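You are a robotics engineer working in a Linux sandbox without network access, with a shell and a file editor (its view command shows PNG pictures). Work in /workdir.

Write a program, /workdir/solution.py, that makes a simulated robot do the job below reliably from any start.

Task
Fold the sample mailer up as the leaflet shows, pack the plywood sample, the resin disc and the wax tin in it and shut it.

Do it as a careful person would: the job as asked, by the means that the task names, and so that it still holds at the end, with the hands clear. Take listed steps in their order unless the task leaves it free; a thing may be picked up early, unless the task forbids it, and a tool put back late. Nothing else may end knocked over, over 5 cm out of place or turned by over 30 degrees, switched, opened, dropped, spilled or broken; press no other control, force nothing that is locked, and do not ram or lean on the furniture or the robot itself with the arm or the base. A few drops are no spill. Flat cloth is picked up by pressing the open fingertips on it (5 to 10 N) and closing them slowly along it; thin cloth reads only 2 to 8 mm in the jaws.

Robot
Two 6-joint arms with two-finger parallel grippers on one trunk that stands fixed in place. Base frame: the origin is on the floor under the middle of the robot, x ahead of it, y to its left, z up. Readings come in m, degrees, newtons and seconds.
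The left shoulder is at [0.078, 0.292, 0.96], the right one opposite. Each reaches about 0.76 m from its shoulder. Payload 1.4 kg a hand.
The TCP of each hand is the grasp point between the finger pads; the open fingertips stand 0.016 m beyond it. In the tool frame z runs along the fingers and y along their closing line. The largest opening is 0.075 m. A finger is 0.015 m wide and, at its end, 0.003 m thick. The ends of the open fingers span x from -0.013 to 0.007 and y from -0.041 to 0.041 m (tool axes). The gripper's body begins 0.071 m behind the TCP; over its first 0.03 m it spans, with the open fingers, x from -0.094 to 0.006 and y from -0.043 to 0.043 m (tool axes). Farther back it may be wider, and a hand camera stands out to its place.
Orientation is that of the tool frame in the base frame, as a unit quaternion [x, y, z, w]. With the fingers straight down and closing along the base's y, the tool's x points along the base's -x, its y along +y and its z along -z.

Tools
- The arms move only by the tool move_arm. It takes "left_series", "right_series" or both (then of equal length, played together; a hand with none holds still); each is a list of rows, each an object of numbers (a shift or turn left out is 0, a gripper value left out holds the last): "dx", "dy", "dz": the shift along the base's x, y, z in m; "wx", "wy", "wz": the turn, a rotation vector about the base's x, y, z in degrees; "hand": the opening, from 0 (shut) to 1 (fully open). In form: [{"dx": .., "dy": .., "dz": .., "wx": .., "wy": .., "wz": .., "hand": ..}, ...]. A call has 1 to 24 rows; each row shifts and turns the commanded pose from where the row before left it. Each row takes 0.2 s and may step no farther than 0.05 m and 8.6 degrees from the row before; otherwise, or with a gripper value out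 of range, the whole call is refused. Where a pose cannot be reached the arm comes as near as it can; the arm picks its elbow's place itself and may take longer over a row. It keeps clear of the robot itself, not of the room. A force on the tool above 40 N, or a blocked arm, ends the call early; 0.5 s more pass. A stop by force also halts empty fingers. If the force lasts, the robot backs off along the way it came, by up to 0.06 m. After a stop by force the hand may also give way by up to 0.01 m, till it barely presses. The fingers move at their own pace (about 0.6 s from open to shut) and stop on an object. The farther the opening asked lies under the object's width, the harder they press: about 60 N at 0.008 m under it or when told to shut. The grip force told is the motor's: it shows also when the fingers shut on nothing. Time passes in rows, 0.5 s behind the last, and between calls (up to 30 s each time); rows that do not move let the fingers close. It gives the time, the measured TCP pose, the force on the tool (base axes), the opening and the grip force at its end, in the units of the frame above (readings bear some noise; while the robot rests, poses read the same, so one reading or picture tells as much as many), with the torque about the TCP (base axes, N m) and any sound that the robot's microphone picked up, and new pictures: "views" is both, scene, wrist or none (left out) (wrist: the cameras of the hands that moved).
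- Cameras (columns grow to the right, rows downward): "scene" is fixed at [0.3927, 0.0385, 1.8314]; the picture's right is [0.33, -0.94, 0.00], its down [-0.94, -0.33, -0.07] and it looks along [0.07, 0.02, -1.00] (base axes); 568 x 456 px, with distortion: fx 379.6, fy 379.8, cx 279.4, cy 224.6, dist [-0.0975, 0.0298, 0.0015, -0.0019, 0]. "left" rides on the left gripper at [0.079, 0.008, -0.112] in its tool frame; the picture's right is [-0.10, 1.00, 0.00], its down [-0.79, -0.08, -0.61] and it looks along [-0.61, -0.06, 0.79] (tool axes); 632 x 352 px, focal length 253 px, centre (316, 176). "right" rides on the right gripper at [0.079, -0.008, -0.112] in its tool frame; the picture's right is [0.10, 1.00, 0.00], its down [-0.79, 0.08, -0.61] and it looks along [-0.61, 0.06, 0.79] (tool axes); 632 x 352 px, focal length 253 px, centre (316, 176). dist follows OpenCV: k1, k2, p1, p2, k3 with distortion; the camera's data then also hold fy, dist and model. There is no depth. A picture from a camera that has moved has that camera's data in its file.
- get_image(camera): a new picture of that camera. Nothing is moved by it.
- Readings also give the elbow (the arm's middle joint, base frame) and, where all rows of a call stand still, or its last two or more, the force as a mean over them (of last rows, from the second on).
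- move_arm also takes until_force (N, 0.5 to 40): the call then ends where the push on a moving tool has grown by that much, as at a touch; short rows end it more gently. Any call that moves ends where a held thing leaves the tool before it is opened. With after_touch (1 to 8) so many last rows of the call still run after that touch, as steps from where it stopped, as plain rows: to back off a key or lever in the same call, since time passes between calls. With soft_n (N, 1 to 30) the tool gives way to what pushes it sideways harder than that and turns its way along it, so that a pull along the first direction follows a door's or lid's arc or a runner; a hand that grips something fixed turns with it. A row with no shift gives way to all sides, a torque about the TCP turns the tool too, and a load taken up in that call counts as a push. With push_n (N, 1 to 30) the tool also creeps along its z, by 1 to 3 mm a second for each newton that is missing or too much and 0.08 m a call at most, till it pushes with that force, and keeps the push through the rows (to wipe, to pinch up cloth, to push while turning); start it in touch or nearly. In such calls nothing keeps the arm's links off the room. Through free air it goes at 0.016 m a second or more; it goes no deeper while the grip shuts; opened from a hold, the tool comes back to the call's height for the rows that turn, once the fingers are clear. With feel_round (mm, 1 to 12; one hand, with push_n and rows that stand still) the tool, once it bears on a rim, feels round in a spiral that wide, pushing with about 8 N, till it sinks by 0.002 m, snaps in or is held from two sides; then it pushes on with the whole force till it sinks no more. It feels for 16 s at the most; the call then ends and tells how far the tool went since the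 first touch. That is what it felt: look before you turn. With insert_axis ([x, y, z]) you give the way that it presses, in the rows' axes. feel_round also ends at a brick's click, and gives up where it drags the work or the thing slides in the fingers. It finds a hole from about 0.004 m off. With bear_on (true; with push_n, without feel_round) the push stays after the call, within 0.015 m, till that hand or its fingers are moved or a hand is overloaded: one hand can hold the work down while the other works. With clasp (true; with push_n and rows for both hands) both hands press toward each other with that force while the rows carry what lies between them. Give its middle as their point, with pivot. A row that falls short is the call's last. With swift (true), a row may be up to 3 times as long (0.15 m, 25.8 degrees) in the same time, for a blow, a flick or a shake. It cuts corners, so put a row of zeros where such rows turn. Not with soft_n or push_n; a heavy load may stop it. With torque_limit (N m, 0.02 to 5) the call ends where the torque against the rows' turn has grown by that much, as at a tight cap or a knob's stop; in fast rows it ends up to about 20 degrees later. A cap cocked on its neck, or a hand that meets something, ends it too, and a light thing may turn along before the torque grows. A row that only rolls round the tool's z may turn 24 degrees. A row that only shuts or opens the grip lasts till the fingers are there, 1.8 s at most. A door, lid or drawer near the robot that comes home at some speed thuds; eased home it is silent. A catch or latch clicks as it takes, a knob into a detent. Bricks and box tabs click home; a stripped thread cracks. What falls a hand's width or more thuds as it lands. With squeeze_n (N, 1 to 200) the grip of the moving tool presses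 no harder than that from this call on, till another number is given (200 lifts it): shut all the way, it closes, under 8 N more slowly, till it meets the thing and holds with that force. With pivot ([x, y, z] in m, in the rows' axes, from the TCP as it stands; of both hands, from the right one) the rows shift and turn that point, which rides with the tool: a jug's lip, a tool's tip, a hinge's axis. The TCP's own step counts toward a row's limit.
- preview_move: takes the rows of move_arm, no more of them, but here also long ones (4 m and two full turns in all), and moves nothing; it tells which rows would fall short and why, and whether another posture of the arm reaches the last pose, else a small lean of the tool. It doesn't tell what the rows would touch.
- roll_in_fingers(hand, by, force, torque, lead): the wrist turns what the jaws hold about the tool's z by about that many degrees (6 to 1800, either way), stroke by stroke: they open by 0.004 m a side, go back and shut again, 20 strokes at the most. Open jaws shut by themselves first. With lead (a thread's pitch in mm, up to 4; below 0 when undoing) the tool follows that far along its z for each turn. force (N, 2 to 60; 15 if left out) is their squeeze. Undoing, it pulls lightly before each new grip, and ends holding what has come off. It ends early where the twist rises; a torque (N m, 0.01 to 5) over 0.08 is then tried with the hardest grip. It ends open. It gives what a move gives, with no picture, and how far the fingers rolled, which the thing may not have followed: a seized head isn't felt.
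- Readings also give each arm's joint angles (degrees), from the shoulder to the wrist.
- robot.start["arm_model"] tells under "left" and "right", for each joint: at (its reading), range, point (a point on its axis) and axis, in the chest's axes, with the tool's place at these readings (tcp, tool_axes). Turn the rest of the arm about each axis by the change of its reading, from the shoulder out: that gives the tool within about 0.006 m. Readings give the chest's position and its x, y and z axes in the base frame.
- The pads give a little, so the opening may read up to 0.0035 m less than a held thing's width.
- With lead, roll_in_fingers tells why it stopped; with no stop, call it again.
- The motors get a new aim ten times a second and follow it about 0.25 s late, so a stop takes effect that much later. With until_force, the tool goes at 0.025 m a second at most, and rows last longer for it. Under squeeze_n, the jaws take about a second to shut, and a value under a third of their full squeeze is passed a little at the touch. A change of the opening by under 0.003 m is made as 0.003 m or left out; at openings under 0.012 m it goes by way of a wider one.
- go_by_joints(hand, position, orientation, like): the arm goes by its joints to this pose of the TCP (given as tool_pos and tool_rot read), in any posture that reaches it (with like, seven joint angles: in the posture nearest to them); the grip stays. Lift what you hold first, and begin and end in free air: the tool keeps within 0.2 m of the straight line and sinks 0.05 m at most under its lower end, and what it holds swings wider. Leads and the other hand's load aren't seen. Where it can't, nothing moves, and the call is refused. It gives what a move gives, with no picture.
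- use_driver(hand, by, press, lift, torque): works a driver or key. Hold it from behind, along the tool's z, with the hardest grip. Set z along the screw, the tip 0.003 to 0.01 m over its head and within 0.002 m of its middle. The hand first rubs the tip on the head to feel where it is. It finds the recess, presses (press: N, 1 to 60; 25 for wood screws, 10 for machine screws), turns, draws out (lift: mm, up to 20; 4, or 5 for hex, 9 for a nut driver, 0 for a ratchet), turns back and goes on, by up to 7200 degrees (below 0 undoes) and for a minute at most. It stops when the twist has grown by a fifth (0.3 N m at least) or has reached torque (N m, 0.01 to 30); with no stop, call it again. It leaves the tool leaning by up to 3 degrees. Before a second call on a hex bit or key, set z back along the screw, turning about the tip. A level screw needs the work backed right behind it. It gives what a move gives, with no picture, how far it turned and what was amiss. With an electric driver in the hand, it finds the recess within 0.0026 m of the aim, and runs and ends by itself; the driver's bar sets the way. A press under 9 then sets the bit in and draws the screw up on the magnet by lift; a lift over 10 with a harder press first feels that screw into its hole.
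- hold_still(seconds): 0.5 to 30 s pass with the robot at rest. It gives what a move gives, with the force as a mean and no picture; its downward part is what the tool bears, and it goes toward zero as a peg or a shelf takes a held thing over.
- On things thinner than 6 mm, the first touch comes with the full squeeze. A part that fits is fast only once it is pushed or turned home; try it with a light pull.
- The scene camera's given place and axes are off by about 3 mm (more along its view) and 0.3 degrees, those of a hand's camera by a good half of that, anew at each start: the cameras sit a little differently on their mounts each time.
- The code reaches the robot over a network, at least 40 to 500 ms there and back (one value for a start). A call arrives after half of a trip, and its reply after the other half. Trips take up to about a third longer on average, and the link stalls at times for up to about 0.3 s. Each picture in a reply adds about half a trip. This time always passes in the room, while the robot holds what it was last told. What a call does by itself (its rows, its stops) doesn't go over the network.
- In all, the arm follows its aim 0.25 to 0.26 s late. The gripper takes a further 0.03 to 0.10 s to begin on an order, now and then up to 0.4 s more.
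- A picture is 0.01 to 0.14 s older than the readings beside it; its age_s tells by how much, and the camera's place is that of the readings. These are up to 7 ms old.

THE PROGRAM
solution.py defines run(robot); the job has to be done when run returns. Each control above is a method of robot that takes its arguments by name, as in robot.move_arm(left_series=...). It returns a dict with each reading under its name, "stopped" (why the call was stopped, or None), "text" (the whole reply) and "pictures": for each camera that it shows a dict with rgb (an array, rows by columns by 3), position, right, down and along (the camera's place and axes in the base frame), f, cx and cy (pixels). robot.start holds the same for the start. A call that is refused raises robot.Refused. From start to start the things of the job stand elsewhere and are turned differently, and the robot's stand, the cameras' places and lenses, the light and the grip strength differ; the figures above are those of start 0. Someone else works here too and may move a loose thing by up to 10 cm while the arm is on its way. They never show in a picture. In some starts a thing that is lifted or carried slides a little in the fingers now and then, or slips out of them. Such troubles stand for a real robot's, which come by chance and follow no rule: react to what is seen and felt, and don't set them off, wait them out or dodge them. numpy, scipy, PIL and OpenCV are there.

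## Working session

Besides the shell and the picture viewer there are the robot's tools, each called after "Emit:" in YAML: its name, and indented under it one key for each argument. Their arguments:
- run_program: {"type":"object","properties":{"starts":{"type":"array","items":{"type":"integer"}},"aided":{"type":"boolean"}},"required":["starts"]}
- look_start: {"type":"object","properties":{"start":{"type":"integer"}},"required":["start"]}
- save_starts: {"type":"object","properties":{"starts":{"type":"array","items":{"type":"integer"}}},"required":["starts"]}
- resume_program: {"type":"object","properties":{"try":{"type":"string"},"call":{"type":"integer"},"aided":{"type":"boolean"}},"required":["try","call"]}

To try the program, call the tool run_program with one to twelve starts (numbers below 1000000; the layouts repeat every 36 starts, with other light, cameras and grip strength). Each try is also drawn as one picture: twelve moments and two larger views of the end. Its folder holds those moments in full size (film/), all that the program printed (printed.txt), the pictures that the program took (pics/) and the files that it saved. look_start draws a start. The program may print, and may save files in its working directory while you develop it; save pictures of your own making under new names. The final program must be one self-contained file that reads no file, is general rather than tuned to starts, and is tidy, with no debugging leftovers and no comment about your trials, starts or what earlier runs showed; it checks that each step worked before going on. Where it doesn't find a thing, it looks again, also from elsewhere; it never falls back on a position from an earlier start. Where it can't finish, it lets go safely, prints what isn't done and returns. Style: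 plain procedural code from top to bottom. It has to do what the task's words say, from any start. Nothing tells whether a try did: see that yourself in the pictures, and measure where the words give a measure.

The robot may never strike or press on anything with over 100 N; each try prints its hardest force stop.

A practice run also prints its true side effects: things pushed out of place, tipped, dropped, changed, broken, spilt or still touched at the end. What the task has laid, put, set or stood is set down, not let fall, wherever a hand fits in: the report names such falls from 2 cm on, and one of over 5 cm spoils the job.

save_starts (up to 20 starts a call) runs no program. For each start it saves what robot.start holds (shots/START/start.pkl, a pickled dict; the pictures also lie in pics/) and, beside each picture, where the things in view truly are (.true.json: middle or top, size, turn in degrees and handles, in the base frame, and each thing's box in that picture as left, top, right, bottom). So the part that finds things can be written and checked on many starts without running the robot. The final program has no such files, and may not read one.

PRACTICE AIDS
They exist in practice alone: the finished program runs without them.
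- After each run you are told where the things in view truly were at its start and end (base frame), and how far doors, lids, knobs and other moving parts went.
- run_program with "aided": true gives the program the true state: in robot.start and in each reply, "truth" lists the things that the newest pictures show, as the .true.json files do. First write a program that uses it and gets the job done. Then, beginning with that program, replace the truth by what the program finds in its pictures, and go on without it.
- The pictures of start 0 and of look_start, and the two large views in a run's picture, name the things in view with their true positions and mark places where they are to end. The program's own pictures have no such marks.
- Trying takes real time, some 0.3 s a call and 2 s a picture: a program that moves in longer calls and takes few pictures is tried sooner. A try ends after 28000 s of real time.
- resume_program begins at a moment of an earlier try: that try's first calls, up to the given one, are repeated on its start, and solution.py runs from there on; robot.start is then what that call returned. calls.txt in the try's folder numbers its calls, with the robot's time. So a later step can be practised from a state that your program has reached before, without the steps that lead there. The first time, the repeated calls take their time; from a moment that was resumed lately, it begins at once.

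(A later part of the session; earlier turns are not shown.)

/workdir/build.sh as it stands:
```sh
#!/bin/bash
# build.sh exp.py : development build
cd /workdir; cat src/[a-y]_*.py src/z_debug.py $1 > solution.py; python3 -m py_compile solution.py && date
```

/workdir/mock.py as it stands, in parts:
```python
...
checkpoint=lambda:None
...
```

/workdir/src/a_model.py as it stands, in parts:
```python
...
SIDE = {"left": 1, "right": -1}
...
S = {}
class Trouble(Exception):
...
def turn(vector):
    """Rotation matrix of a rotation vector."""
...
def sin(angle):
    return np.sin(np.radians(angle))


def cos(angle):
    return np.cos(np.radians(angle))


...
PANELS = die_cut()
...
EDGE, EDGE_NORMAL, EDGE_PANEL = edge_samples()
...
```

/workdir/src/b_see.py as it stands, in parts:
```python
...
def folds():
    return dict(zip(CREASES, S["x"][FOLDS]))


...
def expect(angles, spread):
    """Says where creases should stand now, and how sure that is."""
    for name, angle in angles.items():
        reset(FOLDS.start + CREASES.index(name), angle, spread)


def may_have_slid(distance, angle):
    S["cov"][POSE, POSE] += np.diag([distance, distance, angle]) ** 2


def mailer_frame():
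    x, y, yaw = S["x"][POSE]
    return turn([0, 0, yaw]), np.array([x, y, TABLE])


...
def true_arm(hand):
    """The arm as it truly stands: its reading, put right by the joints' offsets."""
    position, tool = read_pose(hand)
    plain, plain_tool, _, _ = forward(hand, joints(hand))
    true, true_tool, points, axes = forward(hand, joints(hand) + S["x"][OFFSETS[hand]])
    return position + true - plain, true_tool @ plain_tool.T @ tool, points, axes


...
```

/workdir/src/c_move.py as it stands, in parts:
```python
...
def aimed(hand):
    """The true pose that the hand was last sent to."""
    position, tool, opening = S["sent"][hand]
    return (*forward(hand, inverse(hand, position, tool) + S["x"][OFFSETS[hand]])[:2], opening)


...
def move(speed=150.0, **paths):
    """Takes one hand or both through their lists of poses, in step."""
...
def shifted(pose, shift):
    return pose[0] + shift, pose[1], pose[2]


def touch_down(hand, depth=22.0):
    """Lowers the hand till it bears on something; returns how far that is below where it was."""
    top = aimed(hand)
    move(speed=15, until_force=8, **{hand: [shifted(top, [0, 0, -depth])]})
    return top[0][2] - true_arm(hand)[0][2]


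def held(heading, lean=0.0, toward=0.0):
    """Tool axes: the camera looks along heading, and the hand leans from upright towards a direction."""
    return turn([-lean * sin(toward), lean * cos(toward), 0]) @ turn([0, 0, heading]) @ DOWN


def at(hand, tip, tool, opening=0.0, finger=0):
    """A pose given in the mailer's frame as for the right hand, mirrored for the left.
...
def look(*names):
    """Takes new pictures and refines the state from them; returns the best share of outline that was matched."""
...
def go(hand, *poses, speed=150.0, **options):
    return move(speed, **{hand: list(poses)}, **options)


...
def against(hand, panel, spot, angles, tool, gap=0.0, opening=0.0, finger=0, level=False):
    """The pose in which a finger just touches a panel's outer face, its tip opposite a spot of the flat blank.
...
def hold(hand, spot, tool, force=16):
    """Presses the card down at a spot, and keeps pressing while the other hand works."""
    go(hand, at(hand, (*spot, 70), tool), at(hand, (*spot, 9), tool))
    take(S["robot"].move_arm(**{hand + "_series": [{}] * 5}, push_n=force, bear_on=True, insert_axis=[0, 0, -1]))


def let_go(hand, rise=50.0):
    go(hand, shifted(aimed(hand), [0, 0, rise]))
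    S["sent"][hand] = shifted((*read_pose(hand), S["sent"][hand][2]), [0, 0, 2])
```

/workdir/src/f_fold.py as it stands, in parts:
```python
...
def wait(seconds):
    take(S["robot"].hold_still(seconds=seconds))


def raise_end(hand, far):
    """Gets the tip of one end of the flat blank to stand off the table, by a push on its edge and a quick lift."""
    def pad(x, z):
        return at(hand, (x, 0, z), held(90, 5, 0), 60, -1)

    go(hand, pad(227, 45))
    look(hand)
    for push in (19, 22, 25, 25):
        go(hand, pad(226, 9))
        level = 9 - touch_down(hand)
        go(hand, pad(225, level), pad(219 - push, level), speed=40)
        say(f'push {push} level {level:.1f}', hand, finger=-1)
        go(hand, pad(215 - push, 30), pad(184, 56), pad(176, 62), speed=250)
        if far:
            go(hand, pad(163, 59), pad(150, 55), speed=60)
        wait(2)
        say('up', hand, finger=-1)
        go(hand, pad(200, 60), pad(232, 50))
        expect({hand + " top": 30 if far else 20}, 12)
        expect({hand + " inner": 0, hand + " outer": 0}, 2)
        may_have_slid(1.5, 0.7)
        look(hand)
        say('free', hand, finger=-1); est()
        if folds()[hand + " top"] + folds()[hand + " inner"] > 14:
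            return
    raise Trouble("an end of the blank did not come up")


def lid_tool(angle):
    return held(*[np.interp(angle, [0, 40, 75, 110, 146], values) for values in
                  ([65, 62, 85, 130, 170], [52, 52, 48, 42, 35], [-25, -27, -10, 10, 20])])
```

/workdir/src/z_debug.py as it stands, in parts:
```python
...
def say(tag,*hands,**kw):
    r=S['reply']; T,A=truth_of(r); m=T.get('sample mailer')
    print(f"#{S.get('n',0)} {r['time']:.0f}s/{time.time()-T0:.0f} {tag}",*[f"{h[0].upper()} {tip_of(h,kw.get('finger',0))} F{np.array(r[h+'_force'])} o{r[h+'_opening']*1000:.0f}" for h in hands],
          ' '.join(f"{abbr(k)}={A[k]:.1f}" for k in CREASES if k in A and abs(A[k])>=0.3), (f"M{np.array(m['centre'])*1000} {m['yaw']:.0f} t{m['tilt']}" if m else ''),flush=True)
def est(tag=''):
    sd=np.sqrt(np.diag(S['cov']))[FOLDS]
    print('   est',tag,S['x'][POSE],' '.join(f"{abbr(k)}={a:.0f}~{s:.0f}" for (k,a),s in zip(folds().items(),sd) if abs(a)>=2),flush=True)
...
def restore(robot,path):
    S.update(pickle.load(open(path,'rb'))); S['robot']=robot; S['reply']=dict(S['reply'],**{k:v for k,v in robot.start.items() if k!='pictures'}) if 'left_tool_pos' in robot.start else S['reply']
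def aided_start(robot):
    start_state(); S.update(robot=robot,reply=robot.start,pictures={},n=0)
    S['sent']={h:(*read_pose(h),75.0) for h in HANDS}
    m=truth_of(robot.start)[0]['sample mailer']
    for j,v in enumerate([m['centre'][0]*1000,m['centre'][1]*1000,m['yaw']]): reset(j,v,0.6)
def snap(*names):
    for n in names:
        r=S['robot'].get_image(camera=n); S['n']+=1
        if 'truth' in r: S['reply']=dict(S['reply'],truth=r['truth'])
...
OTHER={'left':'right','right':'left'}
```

```bash
cd /workdir
python3 - <<'E'
s=open('src/f_fold.py').read()
a=s.index('def raise_end('); b=s.index('def lid_tool')
s=s[:a]+'''def poke(hand, name, y, tool, lift):
    """Gets a flat panel to stand off the table, by a push on its edge and a quick lift through the given places."""
    def pad(x, z):
        return at(hand, (x, y, z), tool, 60, -1)

    edge = 135.5 if name == "wing" else 219.0
    go(hand, pad(edge + 8, 45))
    look(hand)
    for push in (18, 21, 24, 24):
        go(hand, pad(edge + 7, 10))
        level = 10 - touch_down(hand)
        go(hand, pad(edge + 6, level), pad(edge - push, level), speed=40)
        say(f'push {push} level {level:.1f}', hand, finger=-1)
        go(hand, *[pad(x - push, z + level) for x, z in lift], speed=250)
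        wait(2)
        say('up', hand, finger=-1)
        go(hand, pad(edge, lift[-1][1]), pad(edge + 12, 45))
        expect({hand + " " + name: 20}, 12)
        may_have_slid(1.5, 0.7)
        look(hand)
        say('free', hand, finger=-1); est()
        if folds()[hand + " " + name] > 15:
            return
    raise Trouble(f"the {hand} {name} did not come up")


'''+s[b:]
open('src/f_fold.py','w').write(s)
E
cat > exp.py <<'E'


def experiment(robot):
    aided_start(robot)
    H=held(120,24,-45); T=held(90,22,-77); a,b='right','left'
    move(left=[at(b,(140,150,110),T,60)],right=[at(a,(60,80,130),H,50)]); look('left','right')
    hold(a,(30,125),H); say('hold',a)
    poke(b,'wing',166,T,[(130,22),(121,36)])
    let_go(a)
    H=held(175,16,-40); go(a,at(a,(40,30,90),H)); hold(a,(-10,-59),H,20); say('hold',a)
    checkpoint()
    W=held(80,52,-12); w=folds()[b+' wing']
    x=87+48.5*cos(w)-(48.5*sin(w)-7)/1.1
    go(b,at(b,(150,160,40),W),at(b,(146,160,5),W)); go(b,at(b,(x,160,5),W),speed=40); say(f'under {x:.0f}',b)
    def lifted(angle):
        return at(b,turn([angle,0,0])@np.array([x,160+46.5,0])+[0,-46.5,0],W)
    for angs in ((10,20,30),(40,50,60,68)):
        go(b,*map(lifted,angs)); snap('scene'); say(f'lift {angs[-1]}',a,b)
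    wait(4); go(b,*map(lifted,(60,50,40,30,20,10,2))); snap('scene'); say('down',a,b)
    let_go(a); say('free',a,b)
    H=held(180,34,-15); hold(a,(45,20),H,20); say('hold',a)
    checkpoint()
    def lifted(angle):
        return at(b,turn([angle,0,0])@np.array([x,160-46.5,0])+[0,46.5,0],W)
    for angs in ((10,20),(30,40),(50,60),(70,80)):
        go(b,*map(lifted,angs)); snap('scene'); say(f'lift {angs[-1]}',a,b)
    wait(3); go(b,*map(lifted,(70,60,50,40,30))); snap('scene'); say('down',a,b)
    checkpoint()
E
./build.sh exp.py; python3 mock.py;  python3 mock.py 412 0 -90; python3 mock.py 325 0 -90
```

```text
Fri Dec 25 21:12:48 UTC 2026
   !! 6 touch
  WARN ['experiment:713', 'poke:631'] {'hands body-body': 27}
  WARN ['experiment:713', 'poke:633'] {'hands finger-body': 2}
  WARN ['experiment:713', 'poke:636'] {'hands finger-body': 17}
mock ok, sim time 52
   !! 6 touch
  WARN ['experiment:713', 'poke:631'] {'hands body-body': 27}
  WARN ['experiment:713', 'poke:633'] {'hands finger-body': 2}
  WARN ['experiment:713', 'poke:636'] {'hands finger-body': 17}
mock ok, sim time 52
   !! 6 touch
  WARN ['experiment:713', 'poke:631'] {'hands body-body': 27}
  WARN ['experiment:713', 'poke:633'] {'hands finger-body': 2}
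  WARN ['experiment:713', 'poke:636'] {'hands finger-body': 17}
mock ok, sim time 52
```

Emit:
run_program:
  starts: [15]
  aided: true

```text
start 15: the program ran to its end; ended at 68 s after 48 calls; force stops 0; side effects: sample box is still touched; picture: runs/031_start15/film.png
truly, at the start (base frame, m): sample mailer middle [0.393, 0.075, 0.741], turned -89.0 degrees; plywood sample middle [0.452, -0.227, 0.749], turned -45.0 degrees; sample mailer inside top [0.397, 0.075, 0.743], turned -89.0 degrees; resin disc middle [0.531, -0.104, 0.748], turned 92.0 degrees; wax tin middle [0.273, 0.337, 0.749], turned 83.0 degrees; sample mailer right front ear middle [0.32, -0.041, 0.741], turned to -0.0 degrees (shut 90.0, open 0.0); sample mailer left front ear middle [0.318, 0.189, 0.741], turned to -0.0 degrees (shut 90.0, open 0.0); sample mailer left outer wall middle [0.392, 0.202, 0.741], turned to -0.0 degrees (shut 90.0, open 0.0); sample mailer right outer wall middle [0.394, -0.053, 0.741], turned to -0.0 degrees (shut 90.0, open 0.0); sample mailer right wall top middle [0.395, -0.085, 0.741], turned to -0.0 degrees (shut 90.0, open 0.0); sample mailer left wall top middle [0.392, 0.235, 0.741], turned to -0.0 degrees (shut 90.0, open 0.0); sample mailer right inner wall middle [0.395, -0.116, 0.741], turned to -0.0 degrees (shut 90.0, open 0.0); sample mailer front wall middle [0.318, 0.074, 0.741], turned to 0.0 degrees (shut 90.0, open 0.0); sample mailer left inner wall middle [0.391, 0.266, 0.741], turned to -0.0 degrees (shut 90.0, open 0.0); sample mailer left back ear middle [0.466, 0.191, 0.741], turned to 0.0 degrees (shut 90.0, open 0.0); sample mailer back wall middle [0.469, 0.076, 0.741], turned to -0.0 degrees (shut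 90.0, open 0.0)
truly, at the end (base frame, m): sample mailer middle [0.394, 0.076, 0.741], turned -89.0 degrees; plywood sample middle [0.452, -0.227, 0.749], turned -45.0 degrees; resin disc middle [0.531, -0.104, 0.748], turned 92.0 degrees; wax tin middle [0.273, 0.337, 0.749], turned 83.0 degrees; sample mailer left lid wing middle [0.542, 0.184, 0.749], turned to 21.0 degrees (shut 90.0, open 0.0); sample mailer right outer wall middle [0.396, -0.051, 0.742], turned to 0.4 degrees (shut 90.0, open 0.0); sample mailer right back ear middle [0.469, -0.038, 0.742], turned to 0.2 degrees (shut 90.0, open 0.0); sample mailer back wall middle [0.47, 0.077, 0.741], turned to 0.0 degrees (shut 90.0, open 0.0); sample mailer left back ear middle [0.467, 0.192, 0.742], turned to 0.1 degrees (shut 90.0, open 0.0); sample mailer right front ear middle [0.322, -0.04, 0.742], turned to 0.0 degrees (shut 90.0, open 0.0); sample mailer front wall middle [0.319, 0.075, 0.742], turned to 0.5 degrees (shut 90.0, open 0.0); sample mailer right inner wall middle [0.396, -0.115, 0.742], turned to -0.0 degrees (shut 90.0, open 0.0); sample mailer lid middle [0.544, 0.078, 0.742], turned to -0.0 degrees (shut 90.0, open 0.0); sample mailer right lid wing middle [0.545, -0.03, 0.742], turned to 0.2 degrees (shut 90.0, open 0.0); sample mailer left outer wall middle [0.393, 0.204, 0.742], turned to 0.4 degrees (shut 90.0, open 0.0); sample mailer tuck flap middle [0.614, 0.078, 0.742], turned to 0.5 degrees (shut 90.0, open 0.0)
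truly, parts that move: sample mailer right front ear turns from 90 (shut) to 0 (open) degrees: -0 at the start, -0 to -0 on the way, 0 at the end; sample mailer left front ear turns from 90 (shut) to 0 (open) degrees: -0 at the start, -0 to -0 on the way, 0 at the end; sample mailer left outer wall turns from 90 (shut) to 0 (open) degrees: -0 at the start, -0 to 0.5 on the way, 0.4 at the end; sample mailer right outer wall turns from 90 (shut) to 0 (open) degrees: -0 at the start, -0 to 0.4 on the way, 0.4 at the end; sample mailer right wall top turns from 90 (shut) to 0 (open) degrees: -0 at the start, -0 to -0 on the way, -0 at the end; sample mailer left wall top turns from 90 (shut) to 0 (open) degrees: -0 at the start, -0 to -0 on the way, -0 at the end; sample mailer right inner wall turns from 90 (shut) to 0 (open) degrees: -0 at the start, -0 to -0 on the way, -0 at the end; sample mailer front wall turns from 90 (shut) to 0 (open) degrees: 0 at the start, 0 to 0.9 on the way, 0.5 at the end
742.] -89 t0
#10 13s/24 push 18 level 2.7 L [129.1 166.6   3.6] F[-4.2  4.4  1. ] o60  M[393.  75. 742.] -89 t0
#12 16s/31 up L [105.4 165.4  38. ] F[-0.2  0.6 -1.2] o60 LW=14.3 M[393.  75. 742.] -89 t0
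#14 18s/35 free L [148.5 165.4  43.5] F[-3.3  0.6 -0.6] o60 LW=14.3 M[393.  75. 742.] -89 t0
   est  [393.4  75.2 -89. ] LW=13~1
#17 23s/44 push 21 level 2.5 L [127.9 167.4   3.1] F[-4.   6.1  3.3] o60 LW=14.5 M[393.  75. 742.] -89 t0
#19 27s/51 up L [106.3 167.5  36.5] F[ 1.2  1.1 -1.6] o60 LW=60.6 M[393.  75. 742.] -89 t0
#21 28s/56 free L [147.1 166.5  42.2] F[ 1.4 -0.5 -1.2] o60 LW=31.2 M[393.  75. 742.] -89 t0
   est  [393.8  75.3 -89.1] LW=31~1
#25 35s/66 hold R [ -8.6 -58.3   4.7] F[-5.8 -5.1 20.8] o0 LW=31.2 M[393.  75. 741.] -89 t0
   checkpoint 25
#27 39s/75 under 113 L [111.  158.2   4.2] F[ 4.6  2.  -1.5] o0 LW=34.1 M[393.  75. 742.] -89 t0
#29 41s/81 lift 30 R [ -8.6 -58.1   4.6] F[-5.8 -2.6 20.6] o0 L [112.3 133.4 100.4] F[ 5.   1.8 -1.2] o0 front=0.9 back=-1.1 lid=-0.3 LW=30.7 LO=0.5 RO=0.4 M[394.  75. 742.] -89 t1
#31 44s/88 lift 68 R [ -8.6 -58.1   4.6] F[-5.5 -3.1 21.1] o0 L [110.   32.5 189. ] F[ 5.4 -0.1  0.1] o0 front=0.9 back=-1.1 LO=0.4 RO=0.4 M[394.  75. 742.] -89 t1
#34 52s/105 down R [ -8.6 -58.1   4.6] F[-4.   0.1 19.9] o0 L [111.4 159.4   5.4] F[-3.   0.2  2.2] o0 front=0.6 back=-0.9 flap=0.5 LW=10.1 LO=0.4 RO=0.4 M[394.  75. 742.] -89 t1
#35 53s/107 free R [ -8.1 -57.7  39.9] F[ 0.2  0.5 -1.9] o0 L [111.5 159.5   5.6] F[-2.9 -0.7  3.1] o0 front=0.5 back=-0.5 flap=0.5 LW=10.2 LO=0.4 RO=0.4 M[394.  75. 742.] -89 t0
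#37 57s/114 hold R [45.5 18.9  2.6] F[ -8.2 -10.5  24.5] o0 front=0.5 flap=0.5 LW=11.0 RO=0.4 M[394.  75. 741.] -89 t0
   checkpoint 37
#39 58s/119 lift 20 R [45.4 19.   2.9] F[-6.  -8.5 21.8] o0 L [110.6 152.6  37.3] F[ 7.2  1.8 -2.2] o0 front=0.5 flap=0.5 LW=21.0 LO=0.4 M[394.  75. 741.] -89 t0
#41 59s/122 lift 40 R [45.3 19.1  2.9] F[-6.7 -9.3 21.4] o0 L [111.4 131.   70.7] F[ 6.5  1.  -1.6] o0 front=0.5 LW=21.0 LO=0.4 M[394.  75. 741.] -89 t0
#43 61s/126 lift 60 R [45.2 19.1  2.9] F[-5.9 -8.5 22.3] o0 L [111.4 102.3  96.1] F[ 5.4  0.4 -0.4] o0 front=0.5 LW=21.0 LO=0.4 M[394.  76. 741.] -89 t0
#45 62s/130 lift 80 R [45.1 19.3  2.9] F[-5.6 -8.5 20.9] o0 L [112.7  63.9 109.4] F[ 5.1  1.7 -2.3] o0 front=0.5 LW=21.0 LO=0.4 M[394.  76. 741.] -89 t0
#48 68s/141 down R [44.6 19.4  2.7] F[-4.8 -7.1 20.5] o0 L [113.2 144.3  57.5] F[-7.  -2.1  1.2] o0 front=0.5 flap=0.5 LW=21.0 LO=0.4 M[394.  76. 741.] -89 t0
   checkpoint 48
```

```bash
cd /workdir && cat > exp.py <<'E'


def experiment(robot):
    restore(robot,'/workdir/runs/031_start15/state_25.pkl'); a,b='right','left'
    W=held(80,52,-12); x=112
    go(b,at(b,(150,160,40),W),at(b,(146,160,5),W)); go(b,at(b,(x,160,5),W),speed=40); say(f'under {x:.0f}',b); snap(b)
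    def lifted(angle):
        return at(b,turn([angle,0,0])@np.array([x,160+46.5,0])+[0,-46.5,0],W)
    for ang in (3,5,7,9,12,15,18,22):
        go(b,lifted(ang)); snap('scene'); say(f'lift {ang}',b)
        if ang in (7,12,18): snap(b)
E
./build.sh exp.py
```

```text
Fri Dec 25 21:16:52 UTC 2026
```

Emit:
resume_program:
  try: "031_start15"
  call: 25
  aided: true

```text
start 15: the program ran to its end; ended at 50 s after 22 calls; force stops 0; side effects: sample box front is still touched; sample box left dust is still touched; picture: runs/032_start15/film.png
truly, at the start (base frame, m): sample mailer middle [0.393, 0.075, 0.741], turned -89.0 degrees; plywood sample middle [0.452, -0.227, 0.749], turned -45.0 degrees; sample mailer inside top [0.397, 0.075, 0.743], turned -89.0 degrees; resin disc middle [0.531, -0.104, 0.748], turned 92.0 degrees; wax tin middle [0.273, 0.337, 0.749], turned 83.0 degrees; sample mailer right front ear middle [0.32, -0.041, 0.741], turned to -0.0 degrees (shut 90.0, open 0.0); sample mailer left front ear middle [0.318, 0.189, 0.741], turned to -0.0 degrees (shut 90.0, open 0.0); sample mailer left outer wall middle [0.392, 0.202, 0.741], turned to -0.0 degrees (shut 90.0, open 0.0); sample mailer right outer wall middle [0.394, -0.053, 0.741], turned to -0.0 degrees (shut 90.0, open 0.0); sample mailer right wall top middle [0.395, -0.085, 0.741], turned to -0.0 degrees (shut 90.0, open 0.0); sample mailer left wall top middle [0.392, 0.235, 0.741], turned to -0.0 degrees (shut 90.0, open 0.0); sample mailer right inner wall middle [0.395, -0.116, 0.741], turned to -0.0 degrees (shut 90.0, open 0.0); sample mailer front wall middle [0.318, 0.074, 0.741], turned to 0.0 degrees (shut 90.0, open 0.0); sample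 mailer left inner wall middle [0.391, 0.266, 0.741], turned to -0.0 degrees (shut 90.0, open 0.0); sample mailer left back ear middle [0.466, 0.191, 0.741], turned to 0.0 degrees (shut 90.0, open 0.0); sample mailer back wall middle [0.469, 0.076, 0.741], turned to -0.0 degrees (shut 90.0, open 0.0)
truly, at the end (base frame, m): sample mailer middle [0.393, 0.075, 0.75], turned -89.0 degrees; plywood sample middle [0.452, -0.227, 0.749], turned -45.0 degrees; sample mailer inside top [0.396, 0.075, 0.752], turned -89.0 degrees; resin disc middle [0.531, -0.104, 0.748], turned 92.0 degrees; wax tin middle [0.273, 0.337, 0.749], turned 83.0 degrees; sample mailer front wall middle [0.318, 0.074, 0.741], turned to 10.3 degrees (shut 90.0, open 0.0); sample mailer left lid wing middle [0.53, 0.176, 0.804], turned to 53.0 degrees (shut 90.0, open 0.0); sample mailer left back ear middle [0.464, 0.191, 0.766], turned to 0.1 degrees (shut 90.0, open 0.0); sample mailer left front ear middle [0.318, 0.189, 0.741], turned to 0.0 degrees (shut 90.0, open 0.0); sample mailer right front ear middle [0.321, -0.041, 0.741], turned to 0.0 degrees (shut 90.0, open 0.0); sample mailer lid middle [0.537, 0.076, 0.788], turned to 2.3 degrees (shut 90.0, open 0.0); sample mailer left outer wall middle [0.391, 0.203, 0.75], turned to 1.4 degrees (shut 90.0, open 0.0); sample mailer back wall middle [0.466, 0.076, 0.766], turned to 5.6 degrees (shut 90.0, open 0.0); sample mailer tuck flap middle [0.604, 0.077, 0.81], turned to 0.0 degrees (shut 90.0, open 0.0); sample mailer right outer wall middle [0.394, -0.052, 0.75], turned to 1.4 degrees (shut 90.0, open 0.0); sample mailer left wall top middle [0.391, 0.235, 0.751], turned to -0.0 degrees (shut 90.0, open 0.0)
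truly, parts that move: sample mailer right front ear turns from 90 (shut) to 0 (open) degrees: -0 at the start, -0 to -0 on the way, 0 at the end; sample mailer left front ear turns from 90 (shut) to 0 (open) degrees: -0 at the start, -0 to -0 on the way, 0 at the end; sample mailer left outer wall turns from 90 (shut) to 0 (open) degrees: -0 at the start, -0 to 1.4 on the way, 1.4 at the end; sample mailer right outer wall turns from 90 (shut) to 0 (open) degrees: -0 at the start, -0 to 1.4 on the way, 1.4 at the end; sample mailer right wall top turns from 90 (shut) to 0 (open) degrees: -0 at the start, -0 to -0 on the way, -0 at the end; sample mailer left wall top turns from 90 (shut) to 0 (open) degrees: -0 at the start, -0 to -0 on the way, -0 at the end; sample mailer right inner wall turns from 90 (shut) to 0 (open) degrees: -0 at the start, -0 to -0 on the way, -0 at the end; sample mailer front wall turns from 90 (shut) to 0 (open) degrees: 0 at the start, 0 to 10.3 on the way, 10.3 at the end
#27 39s/57 under 112 L [110.6 158.4   4.3] F[-5.3  0.2  0.4] o0 LW=34.9 M[393.  75. 742.] -89 t0
#30 40s/62 lift 3 L [109.6 158.9   8.8] F[ 2.5  1.3 -1.9] o0 front=0.4 LW=37.5 M[393.  75. 742.] -89 t0
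#32 42s/64 lift 5 L [109.9 157.9  15.3] F[ 4.9  1.7 -3.2] o0 front=1.4 back=0.8 LW=39.2 M[393.  75. 743.] -89 t1
#34 43s/67 lift 7 L [109.9 157.3  21.8] F[ 4.8  0.9 -2.7] o0 front=2.3 back=1.1 LW=41.3 M[393.  75. 743.] -89 t2
#37 44s/71 lift 9 L [110.  156.3  29.2] F[ 0.9  0.2 -2.4] o0 front=3.5 back=1.8 LW=43.2 LO=0.3 RO=0.4 M[393.  75. 744.] -89 t3
#39 46s/73 lift 12 L [110.7 154.8  39.2] F[ 1.8  0.5 -2.5] o0 front=4.9 back=2.4 LW=46.5 LO=0.6 RO=0.6 M[393.  75. 745.] -89 t5
#42 47s/76 lift 15 L [110.4 153.   50.7] F[ 5.9  2.1 -2.9] o0 front=7.0 back=3.4 lid=0.6 LW=47.4 LO=0.9 RO=0.9 M[393.  75. 747.] -89 t7
#44 48s/79 lift 18 L [111.7 149.8  59.7] F[ 9.   1.8 -3.3] o0 front=8.6 back=4.8 lid=1.9 LW=47.5 LO=1.2 RO=1.2 M[393.  75. 748.] -89 t9
#47 50s/83 lift 22 L [111.2 146.4  72.4] F[ 9.2  1.8 -5.4] o0 front=10.3 back=5.6 lid=2.3 LW=53.0 LO=1.4 RO=1.4 M[393.  75. 750.] -89 t10
```

```bash
cd /workdir && cat > exp.py <<'E'


def experiment(robot):
    restore(robot,'/workdir/runs/031_start15/state_25.pkl'); a,b='right','left'
    W=held(80,54,-12); x=70
    go(b,at(b,(150,160,40),W),at(b,(146,160,5),W))
    for xx in (105,92,80,x):
        go(b,at(b,(xx,165,5),W),speed=40); say(f'under {xx:.0f}',b)
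    def lifted(angle):
        return at(b,turn([angle,0,0])@np.array([x,165+46.5,0])+[0,-46.5,0],W)
    for angs in ((5,10,15),(22,30),(40,50),(60,68)):
        go(b,*map(lifted,angs)); snap('scene'); say(f'lift {angs[-1]}',b)
    snap(b)
    wait(3); go(b,*map(lifted,(60,50,40,30,20,10,2))); snap('scene'); say('down',a,b)
    let_go(a); say('free',a,b)
    H=held(180,34,-15); hold(a,(45,20),H,20); say('hold',a)
    checkpoint()
    def lifted(angle):
        return at(b,turn([angle,0,0])@np.array([x,165-46.5,0])+[0,46.5,0],W)
    for angs in ((10,20),(30,40),(50,60),(70,80)):
        go(b,*map(lifted,angs)); snap('scene'); say(f'lift {angs[-1]}',b)
    wait(3); go(b,*map(lifted,(70,60,50,40,30))); snap('scene'); say('down',a,b)
    checkpoint()
E
./build.sh exp.py; python3 mock.py
```

```text
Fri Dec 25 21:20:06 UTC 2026
mock ok, sim time 34
```

Emit:
resume_program:
  try: "031_start15"
  call: 25
  aided: true

```text
start 15: the program ran to its end; ended at 73 s after 31 calls; force stops 0; side effects: sample box is still touched; picture: runs/033_start15/film.png
truly, at the start (base frame, m): sample mailer middle [0.393, 0.075, 0.741], turned -89.0 degrees; plywood sample middle [0.452, -0.227, 0.749], turned -45.0 degrees; sample mailer inside top [0.397, 0.075, 0.743], turned -89.0 degrees; resin disc middle [0.531, -0.104, 0.748], turned 92.0 degrees; wax tin middle [0.273, 0.337, 0.749], turned 83.0 degrees; sample mailer right front ear middle [0.32, -0.041, 0.741], turned to -0.0 degrees (shut 90.0, open 0.0); sample mailer left front ear middle [0.318, 0.189, 0.741], turned to -0.0 degrees (shut 90.0, open 0.0); sample mailer left outer wall middle [0.392, 0.202, 0.741], turned to -0.0 degrees (shut 90.0, open 0.0); sample mailer right outer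 wall middle [0.394, -0.053, 0.741], turned to -0.0 degrees (shut 90.0, open 0.0); sample mailer right wall top middle [0.395, -0.085, 0.741], turned to -0.0 degrees (shut 90.0, open 0.0); sample mailer left wall top middle [0.392, 0.235, 0.741], turned to -0.0 degrees (shut 90.0, open 0.0); sample mailer right inner wall middle [0.395, -0.116, 0.741], turned to -0.0 degrees (shut 90.0, open 0.0); sample mailer front wall middle [0.318, 0.074, 0.741], turned to 0.0 degrees (shut 90.0, open 0.0); sample mailer left inner wall middle [0.391, 0.266, 0.741], turned to -0.0 degrees (shut 90.0, open 0.0); sample mailer left back ear middle [0.466, 0.191, 0.741], turned to 0.0 degrees (shut 90.0, open 0.0); sample mailer back wall middle [0.469, 0.076, 0.741], turned to -0.0 degrees (shut 90.0, open 0.0)
truly, at the end (base frame, m): sample mailer middle [0.391, 0.058, 0.741], turned -95.0 degrees; plywood sample middle [0.452, -0.227, 0.749], turned -45.0 degrees; sample mailer inside top [0.395, 0.057, 0.743], turned -95.0 degrees; resin disc middle [0.531, -0.104, 0.748], turned 92.0 degrees; wax tin middle [0.273, 0.337, 0.749], turned 83.0 degrees; sample mailer left lid wing middle [0.546, 0.15, 0.763], turned to 32.3 degrees (shut 90.0, open 0.0); sample mailer back wall middle [0.466, 0.051, 0.744], turned to 4.6 degrees (shut 90.0, open 0.0); sample mailer right outer wall middle [0.38, -0.069, 0.742], turned to 0.7 degrees (shut 90.0, open 0.0); sample mailer right back ear middle [0.455, -0.063, 0.744], turned to 0.2 degrees (shut 90.0, open 0.0); sample mailer left back ear middle [0.474, 0.166, 0.744], turned to 0.1 degrees (shut 90.0, open 0.0); sample mailer front wall middle [0.319, 0.064, 0.755], turned to 27.5 degrees (shut 90.0, open 0.0); sample mailer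 right front ear middle [0.311, -0.051, 0.754], turned to 0.1 degrees (shut 90.0, open 0.0); sample mailer lid middle [0.539, 0.045, 0.752], turned to 2.4 degrees (shut 90.0, open 0.0); sample mailer tuck flap middle [0.609, 0.04, 0.76], turned to -0.0 degrees (shut 90.0, open 0.0); sample mailer right lid wing middle [0.53, -0.062, 0.755], turned to 8.7 degrees (shut 90.0, open 0.0); sample mailer right inner wall middle [0.375, -0.133, 0.743], turned to 0.0 degrees (shut 90.0, open 0.0)
truly, parts that move: sample mailer right front ear turns from 90 (shut) to 0 (open) degrees: -0 at the start, -0 to 0.1 on the way, 0.1 at the end; sample mailer left front ear turns from 90 (shut) to 0 (open) degrees: -0 at the start, -0 to 0.1 on the way, 0 at the end; sample mailer left outer wall turns from 90 (shut) to 0 (open) degrees: -0 at the start, -0 to 3.2 on the way, 0.2 at the end; sample mailer right outer wall turns from 90 (shut) to 0 (open) degrees: -0 at the start, -0 to 3.3 on the way, 0.7 at the end; sample mailer right wall top turns from 90 (shut) to 0 (open) degrees: -0 at the start, -0 to 0.1 on the way, 0.1 at the end; sample mailer left wall top turns from 90 (shut) to 0 (open) degrees: -0 at the start, -0 to -0 on the way, -0 at the end; sample mailer right inner wall turns from 90 (shut) to 0 (open) degrees: -0 at the start, -0 to -0 on the way, 0 at the end; sample mailer front wall turns from 90 (shut) to 0 (open) degrees: 0 at the start, 0 to 65.9 on the way, 27.5 at the end
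#27 40s/11 under 105 L [104.4 164.1   3.9] F[ 3.1  2.3 -1.1] o0 LW=39.7 M[393.  75. 741.] -89 t0
#28 41s/14 under 92 L [ 91.9 165.    1.5] F[ 5.8  2.  -2.1] o0 LW=50.0 M[393.  75. 742.] -89 t0
#29 42s/17 under 80 L [ 84.  166.3  -0.8] F[3.3 6.8 0.5] o0 front=0.5 LW=52.5 RO=0.3 M[394.  74. 742.] -90 t1
#30 43s/20 under 70 L [ 75.7 169.9  -1.1] F[-7.6  3.9  2.7] o0 front=0.5 back=0.5 LW=53.6 RO=0.5 M[396.  72. 742.] -92 t0
#32 44s/25 lift 15 L [ 75.4 161.3  46.3] F[ 8.5  2.5 -2.1] o0 front=10.4 back=5.7 lid=2.1 LW=54.4 LO=1.5 RO=1.5 M[396.  72. 750.] -92 t10
#34 46s/29 lift 30 L [ 75.4 141.1  95.7] F[ 8.1  5.2 -3.4] o0 front=24.0 back=8.2 lid=3.0 LW=52.5 LO=2.7 RO=2.5 M[392.  71. 760.] -92 t24
#36 48s/37 lift 50 L [ 74.1  96.3 153. ] F[ 6.1  5.1 -1.7] o0 front=45.1 back=8.2 lid=3.2 LW=45.1 LO=3.0 RO=2.8 M[384.  70. 775.] -93 t45
#38 49s/44 lift 68 L [ 75.5  37.1 188.9] F[ 6.1  5.2 -0.6] o0 front=65.8 back=8.1 lid=3.7 LW=32.1 LO=2.9 RO=2.9 M[371.  70. 784.] -94 t66
#42 56s/67 down R [ -7.3 -52.    4. ] F[-6.3 -3.3 21.7] o0 L [ 72.1 164.9   7.1] F[-8.3 -1.9  2.9] o0 front=25.6 back=0.4 lid=0.9 LW=31.4 LO=3.2 RO=3.3 M[395.  69. 762.] -94 t26
#43 58s/70 free R [-10.3 -57.8  39.5] F[-0.3 -1.2 -0.8] o0 L [ 72.  165.    7.2] F[-4.  -0.7  1.1] o0 front=27.4 back=0.4 lid=0.9 LW=33.1 RO=0.8 M[390.  57. 745.] -95 t4
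#45 62s/79 hold R [43.8 19.2  2.4] F[-8.3 -9.3 23.1] o0 front=27.5 back=5.3 lid=1.3 LW=36.6 RW=8.4 RO=0.7 M[390.  57. 741.] -95 t0
   checkpoint 45
#47 63s/86 lift 20 L [ 71.2 157.9  35.5] F[ 7.2  0.9 -4.3] o0 front=27.5 back=9.4 lid=4.2 LW=49.1 RW=1.1 M[390.  57. 741.] -95 t0
#49 64s/92 lift 40 L [ 69.9 139.   70.5] F[ 6.2  1.4 -2.4] o0 front=27.5 back=4.6 lid=2.4 LW=32.3 RW=8.9 M[391.  57. 741.] -95 t0
#51 66s/97 lift 60 L [ 70.8 107.5  98.8] F[ 5.5  0.7 -1.2] o0 front=27.5 back=4.6 lid=2.4 LW=32.3 RW=8.8 M[391.  57. 741.] -95 t0
#53 67s/102 lift 80 L [ 71.6  67.8 112.7] F[ 6.6  0.7 -1.9] o0 front=27.5 back=4.6 lid=2.4 LW=32.3 RW=8.8 M[391.  57. 741.] -95 t0
#56 73s/118 down R [42.8 19.9  2.8] F[-6. -8. 21.] o0 L [ 68.2 150.7  57.9] F[-6.8 -0.7  2. ] o0 front=27.5 back=4.6 lid=2.4 LW=32.3 RW=8.7 M[391.  58. 741.] -95 t0
   checkpoint 56
```

```bash
cd /workdir
cat >> src/f_fold.py <<'E'


def lift_by_wing(hand, crease, angle):
    """Slides a finger under the raised wing to its root, and bends the blank up about a crease that is held down."""
    tool = held(80, 54, -12)

    def root(lift, x=80):
        return at(hand, turn([lift, 0, 0]) @ [x, 165 - crease, 0] + [0, crease, 0], tool)

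    go(hand, at(hand, (150, 165, 60), tool), at(hand, (146, 165, 5), tool))
    go(hand, at(hand, (89, 165, 5), tool), speed=60)
    say('wedged', hand)
    go(hand, root(5, 84), *map(root, np.linspace(12, angle, 7)), speed=120)
    wait(3)
    snap('scene'); say('lifted', hand)
    go(hand, *map(root, np.linspace(angle, 22, 6)[1:]))
    go(hand, root(18, 150))


def push(hand, panel, spot, crease, angles, tool, lead=0.0, level=False, speed=100):
    """Takes a fingertip along the arc of a spot while one crease goes through these angles."""
    state = {name.replace(hand, "right"): angle for name, angle in folds().items() if OTHER[hand] not in name}
    go(hand, *[against(hand, panel, spot, {**state, crease: angle}, tool(angle), -lead, level=level)
               for angle in angles], speed=speed)
E
sed -i 's/^SIDE = .*/&\nOTHER = {"left": "right", "right": "left"}/' src/a_model.py; sed -i '/^OTHER=/d' src/z_debug.py
cat > exp.py <<'E'


def experiment(robot):
    restore(robot,'/workdir/runs/031_start15/state_25.pkl'); a,b='right','left'
    lift_by_wing(b,-46.5,74)
    go(a,shifted(aimed(a),[0,0,12]),speed=15); let_go(a); go(b,at(b,(170,100,120),held(80,30,-12)))
    expect({'front':30,b+' wing':32},6); may_have_slid(10,4); look('scene',a,b); say('front set',a,b); est()
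    H=held(180,34,-15); hold(a,(45,20),H,20); may_have_slid(2,1); look(b); say('hold',a); est()
    lift_by_wing(b,46.5,82)
    F=lambda t:held(180,33,0)
    go(b,at(b,(190,100,110),held(120,33,0)),at(b,(100,-115,90),F(0)))
    expect({'back':42,'lid':3,b+' wing':32},6); may_have_slid(3,2); look('scene',b); say('back set',a,b); est()
    checkpoint()
    f=folds()['front']; P=lambda angs,lead,speed=100:push(b,'front',(45,-91),'front',angs,F,lead,True,speed)
    P([f],-10); say('before',b)
    for angs in ((f+5,50),(65,80),(95,110),(125,140),(150,)):
        P(angs,6); snap('scene'); say(f'front {angs[-1]}',a,b)
    wait(4); say('held',b); P((130,110,90,70),0); go(b,at(b,(100,-100,90),F(0)))
    expect({'front':86},6); may_have_slid(3,2); look('scene',b); say('front up',a,b); est()
    checkpoint()
E
./build.sh exp.py; python3 mock.py -p
```

```text
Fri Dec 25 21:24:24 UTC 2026
  WARN ['experiment:734', 'lift_by_wing:660'] {'l left wing/finger': -1, 'l lid/finger': 2}
  WARN ['experiment:737', 'hold:606'] {'r bottom/finger': 1}
  WARN ['experiment:737', 'hold:607'] {'r bottom/finger': -1}
  WARN ['experiment:738', 'lift_by_wing:660'] {'l left wing/finger': -1, 'l lid/finger': 2}
  WARN ['experiment:738', 'lift_by_wing:662'] {'l left wing/finger': -1}
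  WARN ['<lambda>:743', 'push:672'] {'l front/finger': -1}
mock ok, sim time 56
```

Emit:
resume_program:
  try: "031_start15"
  call: 25
  aided: true

```text
start 15: the program ran to its end; ended at 95 s after 42 calls; force stops 0; side effects: sample box is still touched; picture: runs/034_start15/film.png
truly, at the start (base frame, m): sample mailer middle [0.393, 0.075, 0.741], turned -89.0 degrees; plywood sample middle [0.452, -0.227, 0.749], turned -45.0 degrees; sample mailer inside top [0.397, 0.075, 0.743], turned -89.0 degrees; resin disc middle [0.531, -0.104, 0.748], turned 92.0 degrees; wax tin middle [0.273, 0.337, 0.749], turned 83.0 degrees; sample mailer right front ear middle [0.32, -0.041, 0.741], turned to -0.0 degrees (shut 90.0, open 0.0); sample mailer left front ear middle [0.318, 0.189, 0.741], turned to -0.0 degrees (shut 90.0, open 0.0); sample mailer left outer wall middle [0.392, 0.202, 0.741], turned to -0.0 degrees (shut 90.0, open 0.0); sample mailer right outer wall middle [0.394, -0.053, 0.741], turned to -0.0 degrees (shut 90.0, open 0.0); sample mailer right wall top middle [0.395, -0.085, 0.741], turned to -0.0 degrees (shut 90.0, open 0.0); sample mailer left wall top middle [0.392, 0.235, 0.741], turned to -0.0 degrees (shut 90.0, open 0.0); sample mailer right inner wall middle [0.395, -0.116, 0.741], turned to -0.0 degrees (shut 90.0, open 0.0); sample mailer front wall middle [0.318, 0.074, 0.741], turned to 0.0 degrees (shut 90.0, open 0.0); sample mailer left inner wall middle [0.391, 0.266, 0.741], turned to -0.0 degrees (shut 90.0, open 0.0); sample mailer left back ear middle [0.466, 0.191, 0.741], turned to 0.0 degrees (shut 90.0, open 0.0); sample mailer back wall middle [0.469, 0.076, 0.741], turned to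 -0.0 degrees (shut 90.0, open 0.0)
truly, at the end (base frame, m): sample mailer middle [0.442, 0.081, 0.741], turned -108.0 degrees; plywood sample middle [0.452, -0.227, 0.749], turned -45.0 degrees; sample mailer inside top [0.446, 0.08, 0.743], turned -108.0 degrees; resin disc middle [0.531, -0.104, 0.748], turned 92.0 degrees; wax tin middle [0.273, 0.337, 0.749], turned 83.0 degrees; sample mailer right outer wall middle [0.403, -0.04, 0.742], turned to 0.2 degrees (shut 90.0, open 0.0); sample mailer back wall middle [0.509, 0.06, 0.759], turned to 36.1 degrees (shut 90.0, open 0.0); sample mailer right back ear middle [0.472, -0.049, 0.758], turned to 0.2 degrees (shut 90.0, open 0.0); sample mailer front wall middle [0.375, 0.102, 0.759], turned to 36.4 degrees (shut 90.0, open 0.0); sample mailer right front ear middle [0.342, -0.008, 0.758], turned to 0.0 degrees (shut 90.0, open 0.0); sample mailer right wall top middle [0.393, -0.071, 0.742], turned to -0.1 degrees (shut 90.0, open 0.0); sample mailer right inner wall middle [0.384, -0.101, 0.742], turned to -0.0 degrees (shut 90.0, open 0.0); sample mailer left front ear middle [0.411, 0.211, 0.758], turned to 0.4 degrees (shut 90.0, open 0.0); sample mailer lid middle [0.565, 0.042, 0.802], turned to -0.1 degrees (shut 90.0, open 0.0); sample mailer right lid wing middle [0.532, -0.061, 0.802], turned to 0.2 degrees (shut 90.0, open 0.0); sample mailer left back ear middle [0.542, 0.17, 0.758], turned to 0.1 degrees (shut 90.0, open 0.0)
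truly, parts that move: sample mailer right front ear turns from 90 (shut) to 0 (open) degrees: -0 at the start, -2.2 to -0 on the way, 0 at the end; sample mailer left front ear turns from 90 (shut) to 0 (open) degrees: -0 at the start, -0 to 0.4 on the way, 0.4 at the end; sample mailer left outer wall turns from 90 (shut) to 0 (open) degrees: -0 at the start, -0 to 3.4 on the way, 0.5 at the end; sample mailer right outer wall turns from 90 (shut) to 0 (open) degrees: -0 at the start, -0 to 3.5 on the way, 0.2 at the end; sample mailer right wall top turns from 90 (shut) to 0 (open) degrees: -0 at the start, -0.1 to -0 on the way, -0.1 at the end; sample mailer left wall top turns from 90 (shut) to 0 (open) degrees: -0 at the start, -0 to -0 on the way, -0 at the end; sample mailer right inner wall turns from 90 (shut) to 0 (open) degrees: -0 at the start, -0 to -0 on the way, -0 at the end; sample mailer front wall turns from 90 (shut) to 0 (open) degrees: 0 at the start, 0 to 67.6 on the way, 36.4 at the end
#27 40s/16 wedged L [ 90.3 164.2   2.5] F[-6.6  2.8  1.3] o0 front=0.5 LW=50.6 M[394.  75. 742.] -90 t0
#30 47s/35 lifted L [ 82.6  19.5 196.1] F[3.8 4.6 0.5] o0 front=67.6 back=9.8 lid=4.9 LFE=0.4 LW=31.6 LO=2.9 RFE=-2.1 RO=3.2 M[366.  74. 785.] -91 t68
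#38 55s/49 front set R [ -4.3 -58.9  53.5] F[ 0.3  1.  -1.5] o0 L [170.3  95.8 120.2] F[ 5.4  1.1 -0.5] o0 front=28.1 back=-0.3 LFE=0.4 LW=31.1 RO=0.3 M[395.  73. 742.] -91 t0
   est  [395.   75.9 -91. ] front=30~2 LW=30~1
#41 60s/54 hold R [43.7 16.5  2.3] F[-8.  -9.2 27.2] o0 front=28.1 LW=31.1 RO=0.3 M[395.  73. 741.] -91 t0
   est  [394.6  76.5 -91.2] front=30~2 LW=30~1
#43 64s/59 wedged L [ 90.8 164.7   2.5] F[ 6.4  3.6 -2. ] o0 front=28.1 LW=50.7 RO=0.3 M[396.  73. 741.] -91 t0
#46 71s/71 lifted L [ 84.2  68.2 109.5] F[ 4.2  3.2 -2.7] o0 front=28.2 back=80.8 lid=7.1 LW=32.9 M[398.  75. 741.] -92 t0
#51 78s/88 back set R [42.5 15.6  2.7] F[-4.7 -7.7 21.6] o0 L [  96.4 -120.5   90.2] F[ 3.3 -0.1 -0.9] o0 front=28.2 back=40.5 lid=1.0 LFE=0.4 M[399.  75. 741.] -92 t0
   est  [397.6  77.  -92.1] front=29~1 back=42~1 LW=30~5
   checkpoint 51
#52 80s/92 before L [  43.8 -110.5   22.9] F[-1.3  1.5  3.2] o0 front=28.2 back=40.5 lid=1.0 LFE=0.4 M[399.  75. 741.] -92 t0
#54 81s/96 front 50 R [41.4 17.1  2.6] F[-5.5 -6.6 18.7] o0 L [ 46.2 -91.5  34.7] F[-5.1  1.4  1.3] o0 front=36.6 back=39.4 lid=0.7 LFE=0.4 M[401.  76. 741.] -93 t0
#56 83s/101 front 80 R [40.1 19.1  2.3] F[-7.1 -7.5 20.3] o0 L [ 49.  -79.3  43.2] F[-3.4  1.8  2.5] o0 front=45.5 back=38.4 lid=0.6 LFE=0.4 M[404.  78. 741.] -94 t0
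#58 84s/105 front 110 R [38.7 22.2  2.2] F[-3.8 -6.3 21. ] o0 L [ 51.8 -71.8  42.5] F[-9.4  3.   7. ] o0 front=45.6 back=37.9 lid=0.4 LFE=0.4 RO=0.3 M[409.  79. 741.] -96 t0
#60 86s/109 front 140 R [35.6 34.6  2.3] F[-1.3 -6.8 17. ] o0 L [ 51.  -48.7  27.5] F[-8.5  2.9  4.9] o0 front=28.8 back=36.2 LFE=0.4 RO=0.3 M[437.  80. 741.] -106 t0
#62 87s/114 front 150 R [34.7 36.6  1.5] F[-5.7 -8.9 21.3] o0 L [ 51.2 -46.8  21.8] F[-12.1   4.5   6.8] o0 front=25.3 back=36.1 LFE=0.4 LO=0.5 M[441.  81. 741.] -108 t0
#63 92s/120 held L [ 51.4 -46.4  22. ] F[-9.2  3.2  5.1] o0 front=25.2 back=36.1 LFE=0.4 LO=0.5 M[442.  81. 741.] -108 t0
   pic 66 scene 0.0
   pic 67 left 0.0
#67 95s/127 front up R [34.3 36.9  1.5] F[-3.6 -7.  21.4] o0 L [ 98.9 -99.8  90.3] F[ 3.4 -2.  -0.6] o0 front=36.4 back=36.1 LFE=0.4 M[442.  81. 741.] -108 t0
   est  [397.6  77.  -92.1] front=86~6 back=42~1 LW=30~5
   checkpoint 67
```

```bash
cd /workdir && cat >> src/c_move.py <<'E'


def follow(hand, poses, lead=(0, 0, 0), most=36.0, speed=120):
    """Takes a hand through these poses against a load: each aim leads its pose by what the hand trailed before."""
    lead = np.array(lead, float)
    for pose in poses:
        go(hand, shifted(pose, lead), speed=speed)
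        lead = lead + 0.8 * (pose[0] - true_arm(hand)[0])
        lead *= min(1.0, most / (np.linalg.norm(lead) + 1e-6))
        if S.get('talk'): snap('scene'); say(f'miss {pose[0] - true_arm(hand)[0]} lead {lead}', hand)
    return lead
E
python3 - <<'E'
s=open('/workdir/src/f_fold.py').read()
a=s.index('def push(')
s=s[:a]+'''def own_folds(hand, **changes):
    """The creases' angles with this hand's end of the box taken as the right one."""
    angles = {name.replace(hand, "right"): angle for name, angle in folds().items() if OTHER[hand] not in name}
    return {**angles, **{name if name in PANELS else "right " + name.replace("_", " "): angle
                         for name, angle in changes.items()}}
'''
open('/workdir/src/f_fold.py','w').write(s)
E
cat > exp.py <<'E'


def experiment(robot):
    restore(robot,'/workdir/runs/034_start15/state_51.pkl'); a,b='right','left'; S['talk']=1
    let_go(a); H=held(90,32,8); hold(a,(15,22),H,30); look(b); say('hold',a); est()
    f=folds()['front']; T=held(180,36,0)
    P=lambda t,gap=0:against(b,'front',(24,-46.5-np.interp(t,[28,60,90],[26,38,47])),own_folds(b,front=t),T,gap,level=True)
    go(b,shifted(P(f,12),[0,0,50]),P(f,12)); say('before',b)
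    r,_=mailer_frame()
    follow(b,[P(t) for t in (f+6,48,62,77,92,107,122,136,148,150)],r@[0,12,0])
    wait(4); say('held',a,b); go(b,*[P(t,4) for t in (130,110,90,75)]); go(b,at(b,(100,-100,90),T))
    expect({'front':86},6); may_have_slid(3,2); look('scene',b); say('front up',a,b); est()
    checkpoint()
    let_go(a); H=held(90,30,-5); go(a,at(a,(60,10,110),H)); hold(a,(150,25),H,28); say('hold',a)
    k=folds()['back']
    P=lambda t,gap=0:against(b,'flap',(64,215),own_folds(b,back=t,lid=np.interp(t,[k,k+20],[0,10])),lid_tool(t),gap)
    go(b,at(b,(170,60,150),lid_tool(k)),shifted(P(k,12),r@[-SIDE[b]*70,0,0]),P(k,12)); say('before',b)
    follow(b,[P(t) for t in (k+10,70,90,108,124,136,142)])
    wait(4); say('held',a,b); go(b,*[P(t,4) for t in (125,105,85,65)]); go(b,shifted(P(65,4),r@[-SIDE[b]*90,0,0]))
    expect({'back':85,'lid':2},6); may_have_slid(3,2); look('scene',b); say('back up',a,b); est()
    checkpoint()
E
./build.sh exp.py; python3 mock.py -p
```

```text
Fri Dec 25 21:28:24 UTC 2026
  WARN ['experiment:745', 'hold:606'] {'r bottom/finger': 3, 'r lid/finger': 1, 'r lid/body': -1, 'r right wing/body': -1}
  WARN ['experiment:745', 'hold:607'] {'r bottom/finger': -1, 'r back/finger': 2, 'r lid/finger': -1, 'r lid/body': -1, 'r right wing/body': -1}
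  WARN ['experiment:750', 'follow:619'] {'l front/finger': -1}
  WARN ['experiment:750', 'follow:619'] {'l front/finger': -1}
  WARN ['experiment:754', 'let_go:611'] {'r lid/body': 3, 'r right wing/body': -1}
  WARN ['experiment:754', 'hold:606'] {'r right outer/finger': 3}
  WARN ['experiment:754', 'hold:607'] {'r right outer/finger': -1, 'r right top/finger': 3}
  WARN ['experiment:758', 'follow:619'] {'l flap/finger': -1}
mock ok, sim time 57
```

```bash
cd /workdir && sed -i "s/let_go(a); H=held(90,32,8); hold(a,(15,22),H,30)/let_go(a); H=held(180,30,0); hold(a,(45,22),H,30)/; s/T=held(180,36,0)/T=held(180,38,0)/; s/'front',(24,/'front',(38,/" exp.py && ./build.sh exp.py; python3 mock.py -p
```

```text
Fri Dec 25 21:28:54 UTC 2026
  WARN ['experiment:745', 'hold:606'] {'r bottom/finger': 2}
  WARN ['experiment:745', 'hold:607'] {'r bottom/finger': -1}
  WARN ['experiment:750', 'follow:619'] {'l front/finger': -1}
  WARN ['experiment:750', 'follow:619'] {'l front/finger': -1}
  WARN ['experiment:754', 'hold:606'] {'r right outer/finger': 3}
  WARN ['experiment:754', 'hold:607'] {'r right outer/finger': -1, 'r right top/finger': 3}
  WARN ['experiment:758', 'follow:619'] {'l flap/finger': -1}
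mock ok, sim time 56
```

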